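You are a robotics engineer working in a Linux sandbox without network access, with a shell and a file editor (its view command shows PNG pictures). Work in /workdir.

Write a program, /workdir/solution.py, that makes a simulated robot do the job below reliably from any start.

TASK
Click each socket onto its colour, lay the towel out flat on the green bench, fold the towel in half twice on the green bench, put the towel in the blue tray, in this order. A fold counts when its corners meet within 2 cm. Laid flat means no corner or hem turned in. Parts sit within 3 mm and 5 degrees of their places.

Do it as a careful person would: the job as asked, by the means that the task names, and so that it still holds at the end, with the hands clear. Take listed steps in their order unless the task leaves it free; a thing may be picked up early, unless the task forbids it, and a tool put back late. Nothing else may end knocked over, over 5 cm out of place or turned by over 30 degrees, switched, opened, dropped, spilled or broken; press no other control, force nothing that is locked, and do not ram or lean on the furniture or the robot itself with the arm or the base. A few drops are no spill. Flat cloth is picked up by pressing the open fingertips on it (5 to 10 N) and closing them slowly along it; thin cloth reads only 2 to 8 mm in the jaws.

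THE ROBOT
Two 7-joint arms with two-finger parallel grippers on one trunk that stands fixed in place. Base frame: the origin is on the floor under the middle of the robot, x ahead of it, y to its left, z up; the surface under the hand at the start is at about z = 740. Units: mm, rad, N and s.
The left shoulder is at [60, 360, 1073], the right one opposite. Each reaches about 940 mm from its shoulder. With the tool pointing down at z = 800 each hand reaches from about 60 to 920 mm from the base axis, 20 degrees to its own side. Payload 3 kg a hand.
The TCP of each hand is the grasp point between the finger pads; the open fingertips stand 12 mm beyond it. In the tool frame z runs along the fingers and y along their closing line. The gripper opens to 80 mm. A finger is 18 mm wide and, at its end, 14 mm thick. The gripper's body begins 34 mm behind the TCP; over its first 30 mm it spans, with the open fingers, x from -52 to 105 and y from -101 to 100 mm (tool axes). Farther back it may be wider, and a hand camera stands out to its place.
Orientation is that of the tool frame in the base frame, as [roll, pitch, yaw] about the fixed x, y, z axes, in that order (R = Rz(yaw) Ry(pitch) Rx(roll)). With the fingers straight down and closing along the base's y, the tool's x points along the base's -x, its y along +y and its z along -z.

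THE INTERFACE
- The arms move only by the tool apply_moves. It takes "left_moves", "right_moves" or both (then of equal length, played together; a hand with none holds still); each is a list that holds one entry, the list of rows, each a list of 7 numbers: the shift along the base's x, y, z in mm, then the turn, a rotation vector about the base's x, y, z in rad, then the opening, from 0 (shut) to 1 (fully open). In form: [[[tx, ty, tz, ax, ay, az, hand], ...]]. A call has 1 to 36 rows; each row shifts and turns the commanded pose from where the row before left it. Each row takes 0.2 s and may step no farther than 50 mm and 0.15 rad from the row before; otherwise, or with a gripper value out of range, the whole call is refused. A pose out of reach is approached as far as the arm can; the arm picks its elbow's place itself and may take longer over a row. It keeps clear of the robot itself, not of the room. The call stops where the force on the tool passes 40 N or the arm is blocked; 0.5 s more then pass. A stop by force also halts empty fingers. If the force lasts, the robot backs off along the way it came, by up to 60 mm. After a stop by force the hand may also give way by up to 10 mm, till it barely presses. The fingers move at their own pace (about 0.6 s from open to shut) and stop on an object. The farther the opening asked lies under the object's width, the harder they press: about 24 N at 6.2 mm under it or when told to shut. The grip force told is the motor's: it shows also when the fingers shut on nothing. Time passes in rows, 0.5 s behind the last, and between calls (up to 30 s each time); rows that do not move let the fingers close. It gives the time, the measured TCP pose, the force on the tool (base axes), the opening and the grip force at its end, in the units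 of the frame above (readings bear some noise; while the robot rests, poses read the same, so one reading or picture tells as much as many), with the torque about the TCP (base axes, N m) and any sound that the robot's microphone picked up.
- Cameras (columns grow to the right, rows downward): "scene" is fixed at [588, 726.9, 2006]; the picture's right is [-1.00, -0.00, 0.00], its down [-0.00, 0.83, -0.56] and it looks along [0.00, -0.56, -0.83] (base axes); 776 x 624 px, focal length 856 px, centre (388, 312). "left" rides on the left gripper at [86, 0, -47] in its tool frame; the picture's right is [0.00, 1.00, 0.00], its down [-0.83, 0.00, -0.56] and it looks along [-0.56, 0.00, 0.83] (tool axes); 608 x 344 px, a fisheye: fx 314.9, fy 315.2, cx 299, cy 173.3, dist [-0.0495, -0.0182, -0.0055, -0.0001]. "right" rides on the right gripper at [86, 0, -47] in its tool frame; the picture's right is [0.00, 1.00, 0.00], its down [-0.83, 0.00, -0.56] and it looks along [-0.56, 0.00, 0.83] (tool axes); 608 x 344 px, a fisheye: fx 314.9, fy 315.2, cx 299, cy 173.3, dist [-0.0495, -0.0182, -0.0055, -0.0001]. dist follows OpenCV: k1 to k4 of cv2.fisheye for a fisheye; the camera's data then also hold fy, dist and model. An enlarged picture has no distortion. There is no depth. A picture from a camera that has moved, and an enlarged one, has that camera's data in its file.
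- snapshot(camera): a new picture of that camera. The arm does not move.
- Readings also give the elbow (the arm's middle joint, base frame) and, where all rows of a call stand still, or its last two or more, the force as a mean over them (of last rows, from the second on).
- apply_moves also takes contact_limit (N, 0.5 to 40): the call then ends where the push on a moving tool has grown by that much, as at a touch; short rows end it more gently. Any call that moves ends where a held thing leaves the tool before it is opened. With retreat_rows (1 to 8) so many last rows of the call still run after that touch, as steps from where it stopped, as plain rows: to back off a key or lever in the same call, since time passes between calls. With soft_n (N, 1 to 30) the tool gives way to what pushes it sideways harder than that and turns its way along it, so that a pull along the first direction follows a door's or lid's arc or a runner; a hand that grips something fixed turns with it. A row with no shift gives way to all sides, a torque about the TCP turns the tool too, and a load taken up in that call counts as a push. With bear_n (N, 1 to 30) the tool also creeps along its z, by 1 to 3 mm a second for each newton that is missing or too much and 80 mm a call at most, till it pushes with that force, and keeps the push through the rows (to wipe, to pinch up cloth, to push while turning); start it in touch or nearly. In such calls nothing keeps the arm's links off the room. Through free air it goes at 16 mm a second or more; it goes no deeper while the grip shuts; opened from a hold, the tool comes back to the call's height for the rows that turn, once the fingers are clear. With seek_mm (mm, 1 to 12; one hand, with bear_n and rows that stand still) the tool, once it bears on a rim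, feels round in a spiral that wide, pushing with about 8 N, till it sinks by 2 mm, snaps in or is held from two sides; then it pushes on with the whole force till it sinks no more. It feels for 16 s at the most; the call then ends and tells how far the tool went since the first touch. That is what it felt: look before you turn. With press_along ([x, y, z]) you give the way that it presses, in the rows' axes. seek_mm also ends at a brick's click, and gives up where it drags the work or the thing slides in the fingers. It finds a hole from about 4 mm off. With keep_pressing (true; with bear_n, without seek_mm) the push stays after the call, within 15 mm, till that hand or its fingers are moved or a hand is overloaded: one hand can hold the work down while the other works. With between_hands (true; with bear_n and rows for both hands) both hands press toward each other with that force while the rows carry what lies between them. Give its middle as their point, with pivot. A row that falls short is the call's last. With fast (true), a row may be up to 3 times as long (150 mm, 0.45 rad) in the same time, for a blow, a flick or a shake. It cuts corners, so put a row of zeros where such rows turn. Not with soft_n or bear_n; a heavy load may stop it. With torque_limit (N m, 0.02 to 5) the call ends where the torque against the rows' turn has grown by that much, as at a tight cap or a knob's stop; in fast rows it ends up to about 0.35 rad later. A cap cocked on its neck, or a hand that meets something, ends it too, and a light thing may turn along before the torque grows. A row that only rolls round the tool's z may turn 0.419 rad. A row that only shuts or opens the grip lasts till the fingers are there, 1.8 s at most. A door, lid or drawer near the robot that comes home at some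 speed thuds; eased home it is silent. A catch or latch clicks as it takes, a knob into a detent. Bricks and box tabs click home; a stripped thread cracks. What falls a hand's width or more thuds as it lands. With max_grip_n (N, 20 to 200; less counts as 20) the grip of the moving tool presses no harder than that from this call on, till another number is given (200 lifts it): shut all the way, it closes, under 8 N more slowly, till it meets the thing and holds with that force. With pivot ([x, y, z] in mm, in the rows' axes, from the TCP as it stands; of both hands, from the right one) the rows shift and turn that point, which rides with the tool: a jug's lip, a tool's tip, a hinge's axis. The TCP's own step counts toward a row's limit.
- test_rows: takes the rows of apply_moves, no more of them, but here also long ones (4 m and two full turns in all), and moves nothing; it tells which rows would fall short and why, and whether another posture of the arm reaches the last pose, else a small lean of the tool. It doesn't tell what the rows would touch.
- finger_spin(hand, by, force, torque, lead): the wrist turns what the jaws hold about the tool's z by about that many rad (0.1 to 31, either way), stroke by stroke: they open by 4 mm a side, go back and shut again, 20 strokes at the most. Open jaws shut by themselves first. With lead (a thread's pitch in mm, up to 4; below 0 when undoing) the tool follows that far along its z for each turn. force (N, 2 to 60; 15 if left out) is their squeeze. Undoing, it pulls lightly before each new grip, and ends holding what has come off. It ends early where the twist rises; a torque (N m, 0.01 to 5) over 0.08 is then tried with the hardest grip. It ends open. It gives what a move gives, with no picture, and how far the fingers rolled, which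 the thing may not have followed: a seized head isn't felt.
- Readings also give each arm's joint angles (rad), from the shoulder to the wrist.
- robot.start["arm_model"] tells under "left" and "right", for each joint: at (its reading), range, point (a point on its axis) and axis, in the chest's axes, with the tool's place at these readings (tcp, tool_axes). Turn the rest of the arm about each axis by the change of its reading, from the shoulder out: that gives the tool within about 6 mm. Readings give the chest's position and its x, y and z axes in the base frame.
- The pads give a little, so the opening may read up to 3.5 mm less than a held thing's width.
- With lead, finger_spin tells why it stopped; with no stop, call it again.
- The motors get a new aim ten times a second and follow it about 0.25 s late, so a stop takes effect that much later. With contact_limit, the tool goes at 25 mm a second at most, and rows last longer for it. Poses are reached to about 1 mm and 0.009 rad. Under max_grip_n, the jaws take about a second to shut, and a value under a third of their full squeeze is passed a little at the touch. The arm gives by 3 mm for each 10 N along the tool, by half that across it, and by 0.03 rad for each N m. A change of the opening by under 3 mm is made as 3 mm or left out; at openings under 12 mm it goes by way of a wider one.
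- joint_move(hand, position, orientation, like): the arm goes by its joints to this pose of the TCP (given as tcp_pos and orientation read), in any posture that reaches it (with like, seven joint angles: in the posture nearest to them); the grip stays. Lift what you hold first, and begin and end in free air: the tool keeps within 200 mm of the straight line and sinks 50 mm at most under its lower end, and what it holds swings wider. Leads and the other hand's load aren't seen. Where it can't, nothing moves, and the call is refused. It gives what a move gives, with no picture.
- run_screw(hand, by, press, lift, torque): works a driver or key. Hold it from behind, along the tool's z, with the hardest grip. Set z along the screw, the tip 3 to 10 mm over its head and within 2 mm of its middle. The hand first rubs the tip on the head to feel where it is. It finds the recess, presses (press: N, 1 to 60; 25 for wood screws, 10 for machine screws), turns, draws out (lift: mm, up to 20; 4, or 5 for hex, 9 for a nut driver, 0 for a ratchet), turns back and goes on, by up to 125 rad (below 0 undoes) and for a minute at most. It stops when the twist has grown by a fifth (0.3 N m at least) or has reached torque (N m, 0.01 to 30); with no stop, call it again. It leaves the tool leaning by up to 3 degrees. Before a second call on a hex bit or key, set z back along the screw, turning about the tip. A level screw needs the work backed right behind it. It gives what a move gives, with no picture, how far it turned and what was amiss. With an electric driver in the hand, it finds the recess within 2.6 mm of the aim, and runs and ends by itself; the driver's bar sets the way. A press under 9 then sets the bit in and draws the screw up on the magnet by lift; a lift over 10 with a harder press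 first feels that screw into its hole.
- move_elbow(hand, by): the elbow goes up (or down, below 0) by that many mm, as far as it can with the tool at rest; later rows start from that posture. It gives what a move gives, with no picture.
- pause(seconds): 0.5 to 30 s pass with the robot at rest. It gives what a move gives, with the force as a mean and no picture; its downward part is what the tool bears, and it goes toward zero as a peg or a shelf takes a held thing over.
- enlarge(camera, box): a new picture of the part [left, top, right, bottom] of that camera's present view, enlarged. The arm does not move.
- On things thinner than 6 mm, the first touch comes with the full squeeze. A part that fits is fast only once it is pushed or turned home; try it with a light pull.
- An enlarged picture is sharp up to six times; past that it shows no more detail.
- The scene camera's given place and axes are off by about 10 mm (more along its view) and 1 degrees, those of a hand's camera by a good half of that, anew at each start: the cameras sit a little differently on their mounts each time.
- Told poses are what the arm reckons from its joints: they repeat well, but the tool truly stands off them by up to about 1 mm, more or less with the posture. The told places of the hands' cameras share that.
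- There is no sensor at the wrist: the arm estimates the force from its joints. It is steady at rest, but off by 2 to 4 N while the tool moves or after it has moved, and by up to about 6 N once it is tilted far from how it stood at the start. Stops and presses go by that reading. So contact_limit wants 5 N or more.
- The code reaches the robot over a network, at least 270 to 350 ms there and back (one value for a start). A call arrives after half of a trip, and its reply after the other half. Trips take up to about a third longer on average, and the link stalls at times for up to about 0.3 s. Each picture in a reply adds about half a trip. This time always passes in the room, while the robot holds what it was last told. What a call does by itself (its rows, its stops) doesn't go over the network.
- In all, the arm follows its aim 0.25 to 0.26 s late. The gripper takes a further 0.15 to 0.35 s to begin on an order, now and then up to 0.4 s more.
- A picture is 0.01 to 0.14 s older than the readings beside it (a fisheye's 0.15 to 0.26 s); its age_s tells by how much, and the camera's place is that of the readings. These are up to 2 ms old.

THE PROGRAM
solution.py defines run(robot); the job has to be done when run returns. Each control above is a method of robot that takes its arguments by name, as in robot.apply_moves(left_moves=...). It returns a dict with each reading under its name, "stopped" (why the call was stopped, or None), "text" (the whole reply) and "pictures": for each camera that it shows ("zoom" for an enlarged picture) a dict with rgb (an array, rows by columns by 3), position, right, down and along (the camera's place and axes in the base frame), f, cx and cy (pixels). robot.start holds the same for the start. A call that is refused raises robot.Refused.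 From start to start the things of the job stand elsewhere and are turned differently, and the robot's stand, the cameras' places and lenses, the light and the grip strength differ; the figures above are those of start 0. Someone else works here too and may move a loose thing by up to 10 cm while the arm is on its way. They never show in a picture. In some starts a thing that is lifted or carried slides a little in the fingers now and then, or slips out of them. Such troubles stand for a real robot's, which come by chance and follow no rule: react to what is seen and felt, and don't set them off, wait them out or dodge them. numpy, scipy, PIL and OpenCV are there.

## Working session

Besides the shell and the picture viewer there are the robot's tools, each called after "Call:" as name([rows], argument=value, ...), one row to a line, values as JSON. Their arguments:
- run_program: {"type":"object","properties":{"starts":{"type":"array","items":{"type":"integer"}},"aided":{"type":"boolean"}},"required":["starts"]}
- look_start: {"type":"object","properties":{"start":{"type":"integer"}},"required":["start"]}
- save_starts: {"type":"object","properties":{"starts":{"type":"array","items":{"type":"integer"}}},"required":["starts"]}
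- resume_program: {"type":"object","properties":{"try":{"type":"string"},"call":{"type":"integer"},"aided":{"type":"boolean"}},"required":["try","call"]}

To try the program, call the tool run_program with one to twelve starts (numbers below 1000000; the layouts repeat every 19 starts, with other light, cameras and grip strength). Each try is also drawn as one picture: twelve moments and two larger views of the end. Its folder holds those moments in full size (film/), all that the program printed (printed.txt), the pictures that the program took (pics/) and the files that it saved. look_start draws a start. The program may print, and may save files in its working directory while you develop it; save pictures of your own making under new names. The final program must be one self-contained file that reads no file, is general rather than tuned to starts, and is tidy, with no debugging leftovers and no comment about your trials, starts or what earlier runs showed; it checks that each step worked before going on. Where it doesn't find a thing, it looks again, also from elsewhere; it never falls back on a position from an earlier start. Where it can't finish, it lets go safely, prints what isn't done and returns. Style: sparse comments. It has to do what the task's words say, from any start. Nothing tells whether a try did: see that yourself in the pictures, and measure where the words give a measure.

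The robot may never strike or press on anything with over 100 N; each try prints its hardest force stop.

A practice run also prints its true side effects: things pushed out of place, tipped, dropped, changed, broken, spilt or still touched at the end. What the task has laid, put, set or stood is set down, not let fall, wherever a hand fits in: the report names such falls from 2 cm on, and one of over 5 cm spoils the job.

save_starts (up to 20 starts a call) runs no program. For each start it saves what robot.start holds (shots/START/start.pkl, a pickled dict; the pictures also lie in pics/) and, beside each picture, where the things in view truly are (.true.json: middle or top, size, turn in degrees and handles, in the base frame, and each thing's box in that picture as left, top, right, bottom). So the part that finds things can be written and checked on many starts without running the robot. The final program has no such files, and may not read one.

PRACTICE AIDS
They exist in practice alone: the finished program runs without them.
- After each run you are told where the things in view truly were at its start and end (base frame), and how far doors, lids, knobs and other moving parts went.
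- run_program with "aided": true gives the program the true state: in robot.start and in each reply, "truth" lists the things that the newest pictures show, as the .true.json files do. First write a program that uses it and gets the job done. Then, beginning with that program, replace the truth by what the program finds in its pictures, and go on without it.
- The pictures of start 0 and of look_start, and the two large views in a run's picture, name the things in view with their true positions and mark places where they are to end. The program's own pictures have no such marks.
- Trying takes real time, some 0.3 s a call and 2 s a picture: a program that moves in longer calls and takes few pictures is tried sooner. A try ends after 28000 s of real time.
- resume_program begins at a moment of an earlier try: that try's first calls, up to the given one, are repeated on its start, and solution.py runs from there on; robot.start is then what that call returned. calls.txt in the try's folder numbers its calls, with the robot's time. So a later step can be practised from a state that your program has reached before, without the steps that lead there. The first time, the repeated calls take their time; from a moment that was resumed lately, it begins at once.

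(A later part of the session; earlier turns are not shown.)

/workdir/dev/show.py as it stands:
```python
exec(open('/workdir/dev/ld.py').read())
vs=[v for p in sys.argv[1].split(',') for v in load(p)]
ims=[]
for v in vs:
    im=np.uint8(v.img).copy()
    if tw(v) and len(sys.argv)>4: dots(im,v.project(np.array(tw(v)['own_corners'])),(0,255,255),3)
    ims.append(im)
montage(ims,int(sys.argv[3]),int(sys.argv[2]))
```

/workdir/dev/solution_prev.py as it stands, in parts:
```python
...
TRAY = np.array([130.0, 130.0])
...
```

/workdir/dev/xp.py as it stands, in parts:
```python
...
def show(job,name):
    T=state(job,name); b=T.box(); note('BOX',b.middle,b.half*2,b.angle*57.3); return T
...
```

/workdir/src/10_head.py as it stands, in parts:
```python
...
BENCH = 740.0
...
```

```bash
cd /workdir; cat > dev/xr.sh <<'EOF'
#!/bin/bash
cd /workdir; r=$(ls runs | grep "^$1" | head -1); grep -E "^(VARIANT|BENCH|GAP|LIFT|PULL|TRAY|Trace|[A-Za-z]*Error|  File|STEP)|bear_n" runs/$r/log.txt | sed -E "s/\{'bear_n': ([0-9]*)\}/b\1/; s/ v0[0-9]*_uv//" | cut -c1-130; python3 dev/show.py "$r/v*_see*" ${2:-330} 4
EOF
chmod +x dev/xr.sh; dev/xr.sh 079
```

```text
BENCH slid 0 u (-6 1 -1 -10) v (6 0 0 5) z (5 5 1 1) max 12 w 79.40
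VARIANT {'W': 78, 'tilt': 0.04, 'beyond': 5, 'N': 9, 'stages': (78, 62, 46, 30, 0)}
  #5 t=382 3 b9 (r [572.7,-154.5,754.4] (0 2 9) 79.40 0)  
  #7 t=385 5 b9 (r [570.8,-150.4,754.1] (2 -4 9) 60.90 1)  
GAP 62 slid -4 u (-6 1 -1 -10) v (6 0 0 5) z (5 5 1 1) max 12 w 60.90
  #10 t=388 5 b9 (r [565.4,-141.9,754.3] (3 -1 8) 44.40 0)  
GAP 46 slid -3 u (-5 0 0 -9) v (6 0 0 5) z (5 5 1 1) max 11 w 44.40
  #13 t=391 5 b9 (r [561.7,-135.1,754.5] (2 -1 9) 29.00 0)  
GAP 30 slid -2 u (-6 1 -1 -10) v (6 0 0 5) z (5 5 1 1) max 12 w 29.00
  #16 t=395 10 b9 (r [556.0,-124.4,755.7] (1 1 9) 8.40 22)  
GAP 0 slid -2 u (-3 0 0 -9) v (5 0 0 4) z (4 3 1 1) max 10 w 8.40
LIFT slid 0 u (-2 1 -1 -10) v (4 0 0 5) z (4 3 1 1) max 11 w 8.40
PULL slid -47 u (-5 0 0 -3) v (5 0 0 6) z (5 5 2 1) max 8 w 8.00
```

View /workdir/dev/v.png

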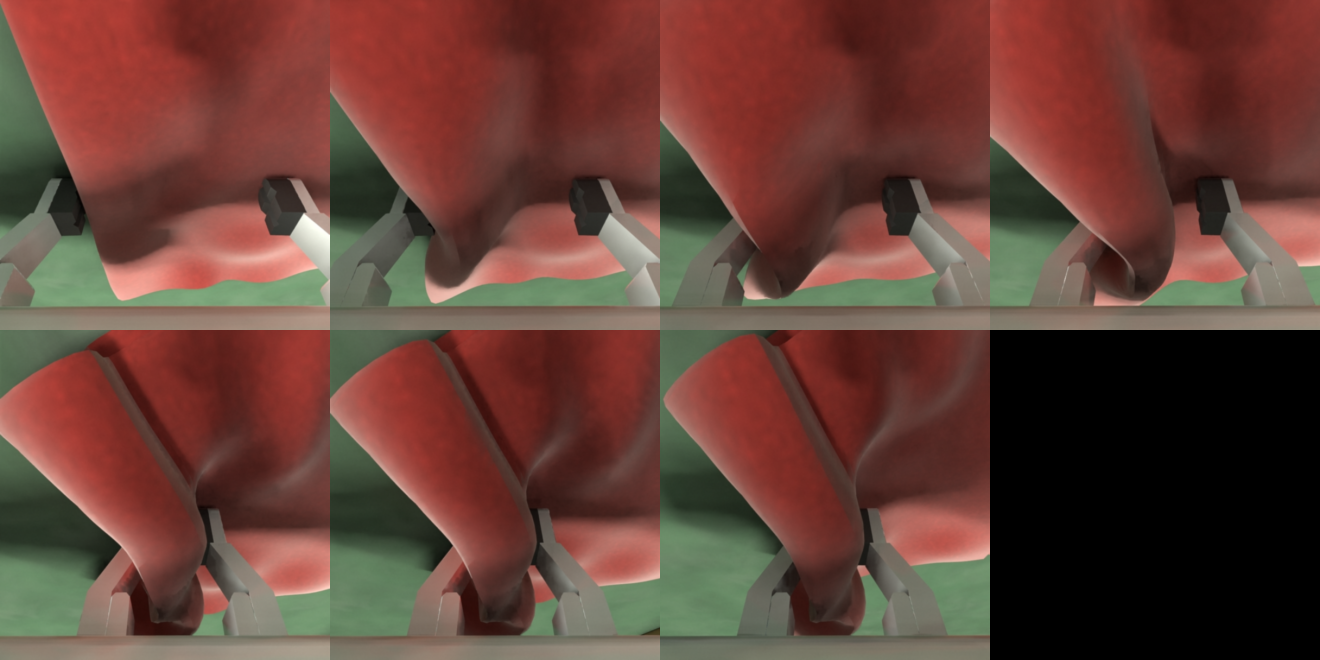

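```bash
cd /workdir; L=""; for s in 437 438 440 443 444 448 451 454; do n=$(grep -A4 "^## tow" runs/078_start$s/log.txt | grep -o "v[0-9]*_genexpr" | head -1); L="$L,078_start$s/$n"; done; for s in 437 438 440 443 444 448 451 454; do n=$(grep "^TRAYLOOK" runs/078_start$s/log.txt | head -1 | cut -d' ' -f2); L="$L,078_start$s/$n"; done; python3 dev/show.py "${L:1}" 330 4
```

```text
(no output)
```

View /workdir/dev/v.png

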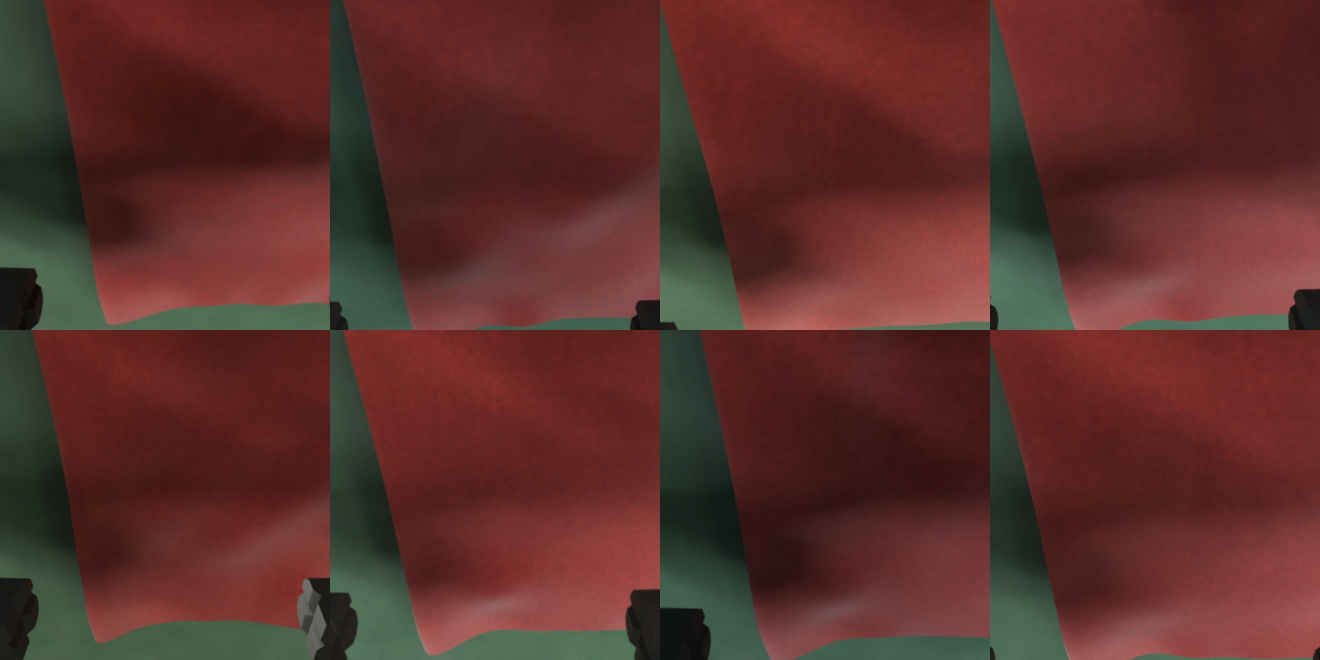

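```bash
cd /workdir; wc -l src/*; cat src/80_towel_job.py
```

```text
    90 src/10_head.py
   170 src/20_view.py
   162 src/30_rail.py
   134 src/40_sockets.py
   210 src/50_arms.py
   483 src/60_socket_job.py
   126 src/70_cloth.py
    88 src/75_tray.py
   594 src/80_towel_job.py
    19 src/90_run.py
  2076 total


# ---------------------------------------------------------------- spreading and folding the towel

TOUCH = BENCH + 14
HOVER = BENCH + 75
HANG = BENCH + 385
FOLD_HANG = BENCH + 205
HELD, HELD_DOUBLE, HELD_PACKET = (0.8, 24), (3.3, 9), (2.5, 24)
PINCH, WIDE_PINCH, SCOOP = 42, 52, 78
INSET, TENT = 15, 64
FIRST_LAY, SECOND_LAY = way(np.radians(235)), way(np.radians(-50))


def arc_course(centre, lay):
    """Points and headings along which a hanging fold is laid down round a centre."""
    start = centre - 121 * lay
    return [(at(start, FOLD_HANG), heading(lay))] + [
        (at(start + 196 * lay * np.sin(t) ** 1.18, TOUCH + 13 + 157 * max(np.cos(t), 0) ** 1.18), heading(lay))
        for t in np.linspace(0, np.pi / 2, 11)]


def edge_course(start, lay):
    """The same for a fold that is first drawn in over the bench's edge, which keeps its ends from turning under."""
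    low, turn = BENCH + 140, heading(lay)
    bend = [start + [115, 0] + 126 * np.array([np.sin(abs(a)), np.sign(a) * (1 - np.cos(a))]) for a in np.linspace(0, turn, 6)]
    return ([(at(start, FOLD_HANG), 0), (at(start, low - 30), 0)]
            + [(at(xy, low - 15 * t), t * turn) for xy, t in zip(bend, np.linspace(0, 1, 6))]
            + [(at(bend[-1] + 150 * lay, TOUCH + 13), turn)])


def lay_path(end, ahead, height=HANG):
    """The way along which the hanging towel is drawn down, so that its hem trails and it has no slack."""
    knee = at(end - 315 * ahead, height - 50)
    return [at(end - 425 * ahead, height), *np.linspace(knee, at(end, TOUCH + 13), 6)]


def ease(station):
    return {hand: eased(hand, *pose) for hand, pose in station.items()}


class TowelJob:
    """A station is a dict of (position, axes) for the hands at work."""

    def __init__(self, arms, rail, board):
        self.arms, self.tray = arms, Tray(arms)
        self.left_out = [rail.outline(10), board.outline(10)]
        self.left_limit = np.r_[rail.outline(), board.outline()][:, 1].min()
        sockets = [Socket(c, rail.seat(c), rail.up).hull(2) for c in range(8)]
        self.fixtures = np.concatenate(sockets + [np.linspace(rail.hull()[:4], rail.hull()[4:], 40).reshape(-1, 3),
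                                                  board.rim(BOARD)])
        self.near_edge = 315.0
        self.slack = self.wariness = 0.0
        self.tried = []
        self.chance = np.random.default_rng(0)

    @property
    def middle(self):
        return np.array([max(self.near_edge + 212, 540), self.left_limit - 262])

    def run(self):
        self.make_room()
        for attempt in count():
            self.slack = max(attempt - 2, 0)
            try:
                return self.put_in_tray(self.fold_again(self.fold_once(self.lay_flat(afresh=attempt > 0))))
            except Trouble as trouble:
                note("TROUBLE", trouble)
                self.let_go()
                if self.arms.clock > GIVE_UP:
                    raise

    # -- looking

    def make_room(self):
        """Measures the bench, and slides the tray aside and square to it."""
        views = self.views_round(self.middle, 480)
        grid = Grid([100, self.left_limit - 480], [700, self.left_limit - 30], 2.0)
        maps = [view.flatten(grid, BENCH) for view in views]
        top = np.all([(np.maximum(bench_likeness(rgb), cloth_evidence(rgb)) > 0.4) | (free < 0.9) for rgb, free in maps], axis=0)
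        self.near_edge = grid.xy[np.cumsum(top.mean(1) - 0.35).argmin(), 0, 0] + 2
        self.left_out.append(Rectangle((self.near_edge - 495, 0), 0, (500, 1500)).outline())
        note("bench", self.near_edge, self.left_limit)
        self.clear_tray((520, self.left_limit - 520))

    def clear_tray(self, xy):
        self.arms.park("left")
        self.tray.find(xy)
        place = self.tray.place
        shift = np.array([self.middle[0] + 20, min(self.left_limit - 645, place.middle[1])]) - place.middle
        if abs(shift[0]) > 60 or shift[1] < -15 or abs(place.angle) > 0.15:
            self.tray.slide(shift, -place.angle)

    def views_round(self, middle, radius):
        arms, views = self.arms, []
        for far in HANDS:
            goals = {}
            for hand in HANDS:
                p, axes = arms.viewpoint(hand, at(middle, BENCH), -SIDE[hand] * (2.36 if hand == far else 0.9), 0, 500)
                goals[hand] = [(at(arms.tcp(hand), max(arms.tcp(hand)[2], BENCH + 120)),), (p, axes, 80)]
            arms.move(goals)
            views += [arms.look(hand, at(middle, BENCH), radius) for hand in HANDS]
        for hand in HANDS:
            arms.straighten(hand)
        return views

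    def survey(self):
        for shift, radius in (((0, 0), 350), ((0, -150), 520), ((60, 150), 520)):
            views = self.views_round(self.middle + shift, radius)
            if self.tray.has_strayed(views, Grid(self.middle - 240, self.middle + 240, 4.0)):
                note("STRAYED")
                self.clear_tray(self.tray.place.middle)
                views = self.views_round(self.middle + shift, radius)
            towel = Towel(views, self.middle + shift, self.left_out)
            note("STATE", towel.share, truth(self, towel), *([towel.lengths, towel.gaps, towel.astray, towel.curls] if towel.share > 0.05 else []))
            if towel.share > 0.1:
                return towel
        raise Trouble("the towel was not found")

    # -- planning

    def possible(self, *stations, opening=50):
        """Whether the arms can take these stations, clear of each other and of the things about."""
        obstacles = np.r_[self.fixtures, self.tray.place.rim(RIM)] + 8 * UP
        for station in stations:
            for hand, (p, axes) in station.items():
                if (not in_reach(hand, p, axes) or wrist_angle(hand, p, lean_and_yaw(hand, p, axes)[3])[1] > 2.6
                        or p[2] < HOVER and min(clearance(p + 8 * UP, axes, o, obstacles) for o in (0, opening / 2, opening)) < 7):
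                    return False
            if len(station) == 2 and arms_apart(station) < (25 + self.wariness if station["left"][0][2] < HOVER else 8):
                return False
        return True

    def pressing(self, hand, xy, yaw, opening, pitch=0.0):
        """A pose with both fingertips on the cloth, leaning about their line if the arm needs it; or None."""
        poses = ((at(xy, TOUCH + 9 * abs(pitch + lean)), tool(yaw, pitch + lean)) for lean in (0, 0.12, -0.12, 0.25, -0.25))
        return next((pose for pose in poses if self.possible({hand: pose}, opening=opening)), None)

    def within_bounds(self, corners, overhang=0.0):
        rim = np.linspace(corners, np.roll(corners, 1, 0), 12).reshape(-1, 2)
        return (corners[:, 0].min() > self.near_edge + 5 - overhang and corners[:, 1].max() < self.left_limit - 8
                and self.tray.place.outside(rim).min() > 5)

    # -- handling cloth

    def follow(self, *stations, step=45.0, **options):
        return self.arms.move({hand: [station[hand] for station in stations] for hand in stations[0]}, step, **options)

    def holding(self, widths=HELD):
        return [hand for hand in HANDS if self.arms.opening[hand] < 1 and widths[0] < self.arms.width(hand) < widths[1]]

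    def carry(self, *stations, step=25.0):
        for _ in range(3):
            stopped = self.follow(*map(ease, stations), step=step)
            if len(self.holding()) < len(stations[0]):
                raise Trouble("the towel slipped out of the fingers")
            misses = [max(norm(self.arms.tcp(hand) - p) for hand, (p, _) in station.items()) for station in stations]
            if stopped or misses[-1] < 25:
                break
            stations = stations[int(np.argmin(misses)):]
        if stopped or misses[-1] >= 25:
            raise Trouble("a hand did not get through with the towel")

    def hover(self, station, opening):
        """Brings the hands over a station, each from its own side; a hand that is not needed keeps away."""
        arms, goals = self.arms, {}
        for hand in HANDS:
            here, side = arms.tcp(hand), SIDE[hand]
            p, axes = station.get(hand, (at((400, 560 * side), 0), tool()))
            wide = at((p[0], side * max(side * p[1], side * self.middle[1] + 200)), BENCH + (150 if hand in station else 330))
            if len(station) == 1 and hand in station and norm(here[:2] - p[:2]) < 400 and here[2] < BENCH + 200:
                wide = at((here + p) / 2, HOVER + 30)
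            goals[hand] = [(at(here, max(here[2], HOVER + 30)),), (*eased(hand, wide, axes), opening),
                           eased(hand, at(p, HOVER) if hand in station else wide, axes)]
        arms.travel(goals)

    def touch(self, station, opening):
        self.arms.travel({hand: [(p + 12 * UP, axes, opening)] for hand, (p, axes) in station.items()}, step=25)
        self.arms.move({hand: (p + UP,) for hand, (p, _) in station.items()}, step=5, contact_limit=9)

    def withdraw(self, hands):
        arms = self.arms
        apart = np.array([0, 50.0, 0]) * (len(hands) == 2)
        high = {hand: at(arms.tcp(hand), max(arms.tcp(hand)[2], HOVER + 15)) for hand in hands}
        arms.move({hand: [eased(hand, q, arms.pose(hand)[1]) for q in (p, p + SIDE[hand] * apart + 20 * UP)]
                   for hand, p in high.items()}, step=30)

    def pinch(self, station, opening, tries=3, widths=HELD):
        """Closes fingertips that touch the cloth; a hand that gets no proper pleat tries wider."""
        arms = self.arms
        for more in range(tries):
            wide = min(opening + 8 * more, 80)
            if more:
                for hand in set(station) & set(self.holding()):
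                    arms.grip([hand], np.arange(12, opening - 8, 8))
                arms.move({hand: [(at(p, TOUCH + 20),), (None, None, wide), ()] for hand, (p, _) in station.items()})
                self.touch(station, wide)
            arms.grip(station, [wide, *np.arange(wide, 0, -8), 0, 0, 0], bear_n=7 + more)
            self.tighten(station)
            note("pinched", [arms.width(hand) for hand in station])
            station = {hand: pose for hand, pose in station.items() if hand not in self.holding(widths)}
            if not station:
                return
        raise Trouble("the fingers missed the towel")

    def tighten(self, hands):
        """Fingers that close slowly on cloth may stop before they press; those are shut anew."""
        for openings, limit in (([0] * 4, 60), ([13, 0, 0], 200)):
            slack = [hand for hand in hands if self.arms.now[hand + "_grip_force"] < 12]
            if slack:
                self.arms.grip(slack, openings, max_grip_n=limit)

    def release(self, hands, ahead, stroke=False):
        """Opens the fingers and takes them up, out of the pleat's way; or first strokes a hem that lies back on top."""
        self.arms.grip(hands, [30])
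        poses = {hand: self.arms.pose(hand) for hand in hands}
        shifts = [at(40 * ahead, -6)] if stroke else [at(12 * ahead, 12), at(25 * ahead, 45)]
        self.follow(*(ease({hand: (p + shift, axes) for hand, (p, axes) in poses.items()}) for shift in shifts), step=12)
        self.withdraw(hands)

    def let_go(self):
        """Gets the hands empty and clear after a mishap, laying down what they hold."""
        arms, hands = self.arms, self.holding()
        if len(hands) == 1 and arms.tcp(hands[0])[2] > HOVER:
            try:
                return self.lay_by_one(hands[0])
            except Trouble:
                hands = self.holding()
        if hands:
            inward = max(self.middle[0] - min(arms.tcp(hand)[0] for hand in hands), 0)
            arms.move({hand: [(arms.tcp(hand) + [inward, 0, 30],), (at(arms.tcp(hand) + [inward, 0, 0], HOVER),)] for hand in hands})
            arms.move({hand: (at(arms.tcp(hand), TOUCH + 10),) for hand in hands}, step=5, contact_limit=9)
        arms.grip(HANDS, [40])
        self.withdraw(HANDS)

    # -- laying it flat

    def lay_flat(self, afresh=False):
        sweeps, stretches, shares, curl_allowed = 0, 0, [0.0] * 2 * afresh, 14.0
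        while self.arms.clock < GIVE_UP:
            towel = self.survey()
            shares.append(towel.share)
            placed = self.within_bounds(towel.corners) and np.abs(towel.middle - self.middle).max() < 45 and not afresh
            open_out = placed and towel.is_oblong(0, TOWEL - 15, TOWEL - 15, 30, 70) and towel.astray.max() < 12
            flaps = np.flatnonzero(towel.gaps > (14 if sweeps else 11))
            short = np.flatnonzero(towel.lengths < TOWEL - (11 if stretches else 8))
            afresh = False
            if open_out and not len(flaps) and not len(short):
                # The far right corner ends at the bottom, where the other layers hold it down.
                if (np.roll(towel.curls, -towel.facing([-1, 0])) - [0, 0, 7, 0]).max() < curl_allowed:
                    self.wariness = 0.0
                    return towel
                curl_allowed += 3
            try:
                touched_up = False
                if open_out and len(flaps) and sweeps < 2:
                    sweeps += 1
                    touched_up = any([self.sweep(towel, k) for k in flaps])
                elif open_out and len(short) and not len(flaps) and stretches < 2:
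                    stretches += 1
                    touched_up = any([self.stretch(towel, k) for k in short])
                if not touched_up and towel.outline[:, 0].min() < self.near_edge + 12:
                    self.drag(towel, np.array([80.0, 0]))
                elif not touched_up:
                    tangled = len(shares) > 2 and max(shares[-3:]) < 0.6
                    sweeps, stretches, shares = 0, 0, [] if tangled else shares
                    self.spread(towel, tangled)
                self.wariness = 0.0
            except Trouble as trouble:
                note("TROUBLE", trouble)
                self.wariness = min(self.wariness + 25, 50)
                self.let_go()
        raise Trouble("the towel would not lie flat")

    def abreast(self, x, z, span, axes):
        return {hand: (np.array([x, self.middle[1] + SIDE[hand] * span / 2, z]), axes[hand]) for hand in HANDS}

    def hem_grasps(self, hand, tip, run):
        """Poses that scoop up the hem beside a tip, each with the way out; a pinch would crease a corner for good."""
        xy, out = tip.beside(run)
        poses = (self.pressing(hand, xy - INSET * out, heading(out) + turn, PINCH + 8) for turn in (np.pi / 2, -np.pi / 2))
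        return [(*pose, out) for pose in poses if pose]

    def plan_spread(self, towel, tips, beside):
        """How to take two tips, one to a hand: the stations from the pinch till it hangs, and the way along x that its top faces away from."""
< truncated lines 298-338 >
...   if plan:
                note("## spread", plan[1], [(t.xy, t.crisp, label(self, t)) for t in pair])
                self.tried += [(towel.share, tip.xy) for tip in pair]
                return self.lay_by_two(*plan)
        for tip in sorted(tips, key=worth.get, reverse=True):
            for hand, run in product(sorted(HANDS, key=lambda h: -SIDE[h] * tip.xy[1]), (42, -42)):
                for p, axes, _ in self.hem_grasps(hand, tip, run):
                    note("## by one", hand, tip.xy, tip.crisp, label(self, tip))
                    self.tried.append((towel.share, tip.xy))
                    self.hover({hand: (p, axes)}, PINCH)
                    self.touch({hand: (p, axes)}, PINCH)
                    self.pinch({hand: (p, axes)}, PINCH)
                    return self.lay_by_one(hand)
        self.drag(towel, self.middle - towel.middle)

    def lay_by_two(self, stations, lay):
        """Lifts the towel by two places, pulls it taut and draws it onto the bench.

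        If it seems to hang by one hem, it is drawn in over the bench's edge, which keeps the other from turning under.
        """
        arms = self.arms
        self.hover(stations[0], PINCH)
        self.touch(stations[0], PINCH)
        self.pinch(stations[0], PINCH, tries=2)
        self.carry({hand: (p + 30 * UP, axes) for hand, (p, axes) in stations[0].items()}, *stations[1:], step=40)
        axes = {hand: pose[1] for hand, pose in stations[-1].items()}
        taut = self.follow(self.abreast(self.middle[0], HANG, 400, axes), step=4, contact_limit=5)
        span = norm(arms.tcp("left") - arms.tcp("right")) - (12 if taut else 0)
        note("taut", span, [arms.width(hand) for hand in HANDS])
        ahead = np.array([1.0 if span < 335 else lay, 0])
        if span < 335:
            start, end = self.near_edge - 32, self.middle[0] + 170
            path = [(start, HANG), *np.linspace((start, HANG - 100), (end, TOUCH + 13), 7)]
        else:
            path = [p[::2] for p in lay_path(self.middle + 165 * ahead, ahead)]
        self.carry(*(self.abreast(x, z, span, axes) for x, z in path))
        self.release(HANDS, ahead, stroke=ahead[0] != lay)

    def lay_by_one(self, hand):
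        arms = self.arms
        arms.park(other_hand(hand))
        for ahead in map(way, SIDE[hand] * np.radians([127, 145, 165, 20])):
            down = [{hand: (p, tool())} for p in lay_path(self.middle + 235 * ahead, ahead, HANG + 70)]
            if self.possible(*map(ease, down)):
                break
        here, axes = arms.pose(hand)
        self.carry({hand: (at(here, max(here[2], BENCH + 300)), tool(lean_and_yaw(hand, here, axes)[3]))}, *down, step=35)
        self.release([hand], ahead)

    def drag(self, towel, shift):
        """Presses on the towel, well forward on the line that its rear end is to follow, and slides it."""
        ahead = unit(shift)
        rear = towel.outline[towel.outline @ ahead < (towel.outline @ ahead).min() + 10].mean(0)
        spots = towel.grid.xy[cv2.erode(np.uint8(towel.mask), disc(14)) > 0][::97]
        for xy in spots[np.argsort(2 * np.abs((spots - rear) @ across(ahead)) - np.minimum((spots - rear) @ ahead, 300))]:
            for hand, turn in product(sorted(HANDS, key=lambda h: -SIDE[h] * xy[1]), (0, np.pi)):
                end = self.pressing(hand, xy + shift, heading(shift) + turn, 30)
                station = end and {hand: (at(xy, end[0][2]), end[1])}
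                if end and self.possible(station, opening=30):
                    note("## drag", hand, xy, shift)
                    self.hover(station, 30)
                    self.touch(station, 30)
                    return self.rub({hand: shift})
        raise Trouble("the towel is out of reach")

    def rub(self, shifts):
        """Presses the touching fingertips on the cloth and shifts them along the bench."""
        rows = int(max(map(norm, shifts.values())) / 10) + 3
        self.arms.play({hand: [[*share * shift, 0, 0, 0, 0, self.arms.opening[hand] / 80] for share in [0, 0] + [1 / rows] * rows]
                        for hand, shift in shifts.items()}, bear_n=5)
        self.withdraw(shifts)

    def stretch(self, towel, k):
        """Presses near both ends of a side and draws them apart, which pulls out a ridge; tells whether it could."""
        ends = towel.corners[[k, (k + 1) % 4]]
        outs = unit(ends - ends[::-1])
        pull = (TOWEL + 2 - towel.lengths[k]) / 2 + 5
        for inside, order, *turns in product((70, 120, 170, 220), ((0, 1), (1, 0)), (np.pi, 0), (np.pi, 0)):
            station = {hand: self.pressing(hand, ends[n] - inside * towel.normals[k] - 20 * outs[n], heading(outs[n]) + turn, 50)
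                       for hand, n, turn in zip(HANDS, order, turns)}
            if None not in station.values() and station["left"][0][1] > station["right"][0][1] - 60 and arms_apart(station) > 45:
                note("## stretch", k, inside, towel.lengths[k])
                self.hover(station, 50)
                self.touch(station, 50)
                self.rub({hand: pull * outs[n] for hand, n in zip(HANDS, order)})
                return True
        return False

    def sweep(self, towel, k):
        """Strokes a corner outward with one hand while the other holds the towel down; tells whether it could."""
        arms, corner = self.arms, towel.corners[k]
        out = unit(towel.normals[k] + towel.normals[k - 1])
        for short, hand in product((8, 25), sorted(HANDS, key=lambda h: -SIDE[h] * out[1])):
            other = other_hand(hand)
            start = corner - (2 * towel.gaps[k] + 25) * out
            ends = [self.pressing(hand, corner - short * out, yaw, 10) for yaw in (heading(out), heading(-out), bearing(hand, corner))]
            anchors = [self.pressing(other, towel.middle - 40 * out + [0, aside * SIDE[other]], 0, 10) for aside in (0, 50, 100, 130)]
            plans = (({hand: (at(start, end[0][2]), end[1]), other: anchor}, end) for anchor, end in product(anchors, ends) if end and anchor)
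            station, end = next((plan for plan in plans if self.possible(plan[0], opening=10)
                                 and min(arms_apart(plan[0]), arms_apart({**plan[0], hand: plan[1]})) > 60 + self.wariness), (None, None))
            if station:
                break
        else:
            return False
        note("## sweep", hand, corner, towel.gaps[k])
        self.hover(station, 0)
        self.touch(station, 0)
        arms.grip([other], [0] * 3, bear_n=10, keep_pressing=True)
        arms.grip([hand], [0] * 2, bear_n=3)
        z = arms.tcp(hand)[2] + 2
        arms.move({hand: [(at(arms.tcp(hand), z),), (at(end[0], z),)]}, step=6)
        arms.grip([hand], [0] * 6, bear_n=8)
        self.withdraw(HANDS)
        return True

    # -- folding

    def fold_stations(self, station, facing, course):
        """The stations that lift the cloth by its middle line, so that the halves hang together, and take it along a course.

        The half that looks toward facing comes to lie beneath, with the fold ahead.
        """
        if None in station.values():
            raise Trouble("the towel lies out of reach")
        middle = sum(p for p, _ in station.values())[:2] / 2
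        course = [(p, wrap(angle - heading(facing))) for p, angle in course]
        swing = [(at(middle + t * (course[0][0][:2] - middle), FOLD_HANG), t * course[0][1]) for t in np.linspace(0, 1, 8)]
        stations = [{hand: (point + rot(turn * UP) @ at(p[:2] - middle + 2 * unit(p[:2] - middle), 0), rot(turn * UP) @ axes)
                     for hand, (p, axes) in station.items()} for point, turn in swing + course[1:]]
        if not self.possible(station, *map(ease, stations[::2] + stations[-1:])):
            raise Trouble("the towel lies where it cannot be folded")
        return stations

    def reach_unmoved(self, towel, station, opening):
        """Brings the hands over a station; tells whether the towel still lies there as it did."""
        self.hover(station, opening)
        if all(towel.still_at(self.arms.look(hand, at(p, CLOTH), 60), p[:2]) for hand, (p, _) in station.items()):
            return True
        note("MOVED")
        self.withdraw(station)
        return False

    def on_hem(self, hand, towel, side, inside, lean=0.0):
        """A pose that pinches a pleat square to a side, at its middle."""
        out = towel.normals[side % 4]
        return self.pressing(hand, towel.on_side(side) - inside * out, heading(-out), 60, -lean)

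    def fold_once(self, towel):
        for _ in range(3):
            near = towel.facing([-1, 0])
            station = {hand: self.on_hem(hand, towel, near - SIDE[hand], 11) for hand in HANDS}
            centre = np.array([max(self.near_edge + 222, 490), self.left_limit - 240])
            stations = self.fold_stations(station, towel.normals[near], arc_course(centre, FIRST_LAY))
            note("## fold 1")
            if self.reach_unmoved(towel, station, WIDE_PINCH):
                self.touch(station, WIDE_PINCH)
                self.pinch(station, WIDE_PINCH)
                self.carry(*stations[:8])
                self.carry(*stations[8:], step=20)
                self.release(HANDS, FIRST_LAY)
                strip = self.survey()
                if not strip.is_oblong(strip.facing(FIRST_LAY), TOWEL + 1, TOWEL / 2, 13, 13):
                    raise Trouble("the first fold is not neat")
                return strip
            towel = self.survey()
        raise Trouble("the towel does not lie still")

    def take_both_layers(self, station, out):
        """Lifts the strip's spine till both open hems arch up together, then closes on the arch clear of the bench."""
        arms, spine, hem = self.arms, {"right": station["right"]}, station["left"][0]
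        self.touch(spine, WIDE_PINCH)
        self.pinch(spine, WIDE_PINCH, widths=HELD_DOUBLE)
        p, axes = station["right"]
        self.carry({"right": (p + at(11 * out, TENT), rot(at(-0.05 * across(out), 0)) @ axes)}, step=15)
        for above in (5, 2):
            arms.go("left", (at(hem, BENCH + 55), None, 76), (hem + 20 * UP,), (hem + above * UP,), step=15)
            arms.grip(["left"], [*np.arange(76, 0, -8), 0, 0, 0])
            self.tighten(["left"])
            note("arch", arms.width("left"), arms.width("right"), above)
            if "left" in self.holding(HELD_DOUBLE):
                return
            arms.grip(["left"], [40, 76])
        raise Trouble("the fingers missed the lower layer")

    def fold_again(self, strip):
        for _ in range(3):
            spine = strip.facing(FIRST_LAY)
            station = {"left": self.on_hem("left", strip, spine + 2, 14, 0.2), "right": self.on_hem("right", strip, spine, 13, 0.06)}
            course = edge_course(np.array([self.near_edge - 48, self.middle[1] + 137]), SECOND_LAY)
            stations = self.fold_stations(station, strip.normals[(spine + 1) % 4], course)
            note("## fold 2")
            if self.reach_unmoved(strip, station, WIDE_PINCH):
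                self.take_both_layers(station, strip.normals[(spine + 2) % 4])
                self.carry(*stations[:9])
                note("hangs", [self.arms.width(hand) for hand in HANDS], truth(self))
                self.carry(*stations[9:], step=20)
                self.release(HANDS, SECOND_LAY)
                return self.survey()
            strip = self.survey()
        raise Trouble("the towel does not lie still")

    # -- into the tray

    def scoop(self, station, out):
        """Takes hold of the fold: the inner finger stays put and pins the layers while the outer one sweeps them up to it."""
        arms = self.arms
        self.touch(station, SCOOP)
        gaps = np.r_[[SCOOP] * 3, np.arange(SCOOP - 4, 8, -4), [0] * 4]
        creep = np.r_[0, 0, -np.diff(np.maximum(gaps, 6))[:-1]] / 2
        arms.play({"right": [[*-c * out, 0, 0, 0, 0, gap / 80] for c, gap in zip(creep, gaps)]}, bear_n=9)
        self.tighten(station)
        note("spine", arms.width("right"))
        if self.holding(HELD_PACKET):
            return True
        arms.grip(station, [12, 30])
        self.withdraw(station)
        return False

    def put_in_tray(self, packet):
        arms, tray = self.arms, self.tray
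        for beyond, aside in ((5, 0), (10, 9), (1, -9), (14, 0)):
            if not self.is_neat(packet):
                raise Trouble("the second fold is not neat")
            arms.park("left")
            tray.find(tray.place.middle)
            k = packet.facing(SECOND_LAY)
            out = packet.normals[k]
            axes = rot(at(0.04 * across(out), 0)) @ tool(heading(out) + np.pi / 2)
            station = {"right": (at(packet.on_side(k) - (SCOOP / 2 - beyond) * out + aside * across(out), TOUCH), axes)}
            note("## tow")
            if self.reach_unmoved(packet, station, SCOOP) and self.scoop(station, out):
                self.tow(out)
                return self.check_in_tray()
            packet = self.survey()
        raise Trouble("the folded towel could not be taken")

    def tow(self, out):
        """Tows the folded towel by its fold over the tray's rim, so that it stays flat."""
        arms, place = self.arms, self.tray.place
        into = min(np.r_[place.axes.T, -place.axes.T], key=lambda axis: axis[1])
        p = arms.tcp("right")
        tail, stations = p[:2] - 90 * out, []
        for q in [p + at(40 * out, 7)] + [at(place.middle + along * into, TOUCH + height)
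                                          for along, height in ((-250, 25), (-175, 66), (-80, 66), (10, 42), (40, 14))]:
            for r in np.linspace(p, q, int(norm(q - p) / 20) + 2)[1:]:
                tail = r[:2] + 90 * unit(tail - r[:2])
                stations.append({"right": (r, tool(heading(r[:2] - tail) + np.pi / 2))})
            p = q
        self.carry(*stations)
        arms.grip(["right"], [30])
        arms.rise("right", BENCH + 120)

    def is_neat(self, packet, slack=0.0):
        """Whether the corners meet: a layer that falls short makes another stick out, and a skewed one blunts a corner."""
        slack += self.slack
        return packet.share > 0.2 and packet.is_oblong(0, TOWEL / 2 - 2, TOWEL / 2 - 2, 15 + slack, 12 + slack)

    def check_in_tray(self):
        place = self.tray.place
        packet = Towel([self.tray.overlook(place.middle, yaw, -0.2, 240) for yaw in (0.3, 2.4)], place.middle, z=CLOTH + 5, reach=180)
        note("IN TRAY", packet.share, truth(self, packet), *([packet.lengths, packet.gaps, packet.astray, place.outside(packet.outline).max()] if packet.share > 0.05 else []))
        if not self.is_neat(packet, 5) or place.outside(packet.outline).max() > 0:
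            raise Trouble("the towel does not lie neatly in the tray")

    def return_tray(self):
        if self.tray.place:
            self.arms.park("left")
            self.tray.find(self.tray.place.middle)
            self.tray.slide(-self.tray.moved, -self.tray.turned)
```

```bash
cd /workdir; cat dev/x41.py; cat dev/go.sh; cat dev/xr.sh; cat dev/xt.py; cat dev/x40.py; cat dev/x27.py; cat dev/build.sh
```

```text
HARD_CAP=2000
ORDER=[1,2,3,0]
def uv(job,tag,out,point,org=[None]):
    v=job.arms.look('scene',point,170)
    C=np.array(towel_truth(job)['own_corners'])[ORDER]; D=np.linalg.norm(C[:,None]-C,axis=2); Q=C[:,:2]-C[1:3,:2].mean(0)
    org[0]=C[1,:2] if org[0] is None else org[0]
    note(tag,v.name,'slid %.0f'%((C[1,:2]-org[0])@-out),'u',(Q@-out).round().astype(int).tolist(),'v',(Q@across(out)).round().astype(int).tolist(),'z',(C[:,2]-740).astype(int).tolist(),'max %d'%D.max(),'w',job.arms.width('right'))
def run(robot):
    arms,job=restore(robot); packet=stub(job); k=packet.facing(SECOND_LAY); out=packet.normals[k]; place=job.tray.place
    mid=at(packet.middle,750); uv(job,'BENCH',out,mid); note('VARIANT',P); W=P['W']
    def tilt(g): return P.get('tilt') or min(P['t']/(g+14),P.get('max',0.3))
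    def pose(g):
        R=rot(at(tilt(g)*across(out),0))
        return pin+R@at(g/2*out,12), R@tool(heading(out)+np.pi/2)
    pin=at(packet.on_side(k)-(W-P['beyond'])*out+P.get('aside',0)*across(out),BENCH+3.5)
    station={'right':pose(W)}
    job.hover(station,W); job.touch(station,W)
    def see(): arms.look('right',arms.tcp('right')-10*UP,60)
    arms.grip(['right'],[W]*3,bear_n=P['N']); see()
    for a,b in zip(P['stages'],P['stages'][1:]):
        gaps=np.r_[np.arange(a-4,b-1,-4)] if b else np.r_[np.arange(a-4,8,-4),[0]*4]
        poses=[pose(max(g,8)) for g in np.r_[a,a,gaps]]; gaps=np.r_[gaps,gaps[-1]]
        arms.play({'right':[[*(q[0]-p[0]),*rotvec(q[1]@p[1].T),g/80] for p,q,g in zip(poses,poses[1:],gaps)]},bear_n=P['N'])
        uv(job,'GAP %d'%b,out,mid); see()
    job.tighten(station); p=arms.tcp('right')
    arms.move({'right':(p+10*UP,)},step=5); uv(job,'LIFT',out,mid); see()
    if P.get('tow'):
        job.tow(out); uv(job,'TRAY',np.array([0,-1.]),at(place.middle,750)); job.tray.overlook(place.middle,0.3,-0.2,150)
    else:
        arms.move({'right':(p+at(50*out,20),)},step=15); uv(job,'PULL',out,mid); see()
#!/bin/bash
cd /workdir; echo "P=$1" > dev/p.py; cat dev/xt.py dev/st408.py dev/p.py dev/${2:-x41}.py > dev/t.py; dev/build.sh dev/t.py
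#!/bin/bash
cd /workdir; r=$(ls runs | grep "^$1" | head -1); grep -E "^(VARIANT|BENCH|GAP|LIFT|PULL|TRAY|Trace|[A-Za-z]*Error|  File|STEP)|bear_n" runs/$r/log.txt | sed -E "s/\{'bear_n': ([0-9]*)\}/b\1/; s/ v0[0-9]*_uv//" | cut -c1-130; python3 dev/show.py "$r/v*_see*" ${2:-330} 4
def towel_truth(job):
    t=[t for t in (job.arms.robot.truth or []) if t['name']=='towel']
    return t[0] if t else None
def truth(job,towel=None):
    t=towel_truth(job)
    if not t: return ''
    C=np.array(t['own_corners']); D=np.linalg.norm(C[:,None]-C,axis=2)
    return 'open %.2f z %s d %s'%(t['lies_open'],(C[:,2]-740).astype(int).tolist(),[int(D[i,j]) for i,j in ((0,1),(1,2),(2,3),(3,0),(0,2),(1,3))])
def label(job,tip):
    t=towel_truth(job)
    if not t: return ''
    d=np.linalg.norm(np.array(t['own_corners'])[:,:2]-tip.xy,axis=1); return '%d:%d'%(d.argmin(),d.min())
STYLES=((15,15,1.571,40),(13,13,-0.785,44))
def STYLE(job,towel):
    return STYLES[int(job.variant%2)] if towel.share>0.45 else STYLES[1]
HARD_CAP=1250
_cit=TowelJob.check_in_tray
def _cit2(self):
    try: _cit(self)
    finally: note('TRAYLOOK',self.arms.look('right',at(self.tray.place.middle,BENCH),150).name)
_tj=TowelJob.run
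def _tj2(self):
    note('SOCKETS done',self.arms.clock); _tj(self); note('END',truth(self))
TowelJob.run=_tj2
HARD_CAP=1000; CAP=820
class TimeUp(Exception): pass
_spread=TowelJob.spread
def _spread2(self,*a):
    if self.arms.now['clock']>CAP: raise TimeUp
    return _spread(self,*a)
TowelJob.spread=_spread2
def run(robot):
    global ARCH_TRIES,SPINE_PINCH
    k=int(round(robot.start['left_tcp_pos'][0]*10))
    ARCH_TRIES,SPINE_PINCH=((6,2),(2,5))[k&1],(56,70)[k>>1&1]; note('VARIANT',ARCH_TRIES,SPINE_PINCH)
    arms=Arms(robot); sj=SocketJob(arms); sj.calibrate()
    job=TowelJob(arms,sj.rail,sj.board)
    try: job.run()
    except Trouble as e: note('FAILED',e)
    except TimeUp: note('TIME UP'); return
    arms.look('scene',at(job.tray.place.middle,BENCH),250); note('END',truth(job))
#!/bin/bash
# build.sh [experiment.py] -> development build with hooks;  build.sh final -> clean file
cd /workdir
if [ "$1" = final ]; then cat src/[0-9]*.py | grep -v '^ *note(' > solution.py; else cat src/[0-9]*.py $1 dev/hooks.py > solution.py; fi
python3 -c "import ast;ast.parse(open('solution.py').read())" && wc -l solution.py
```

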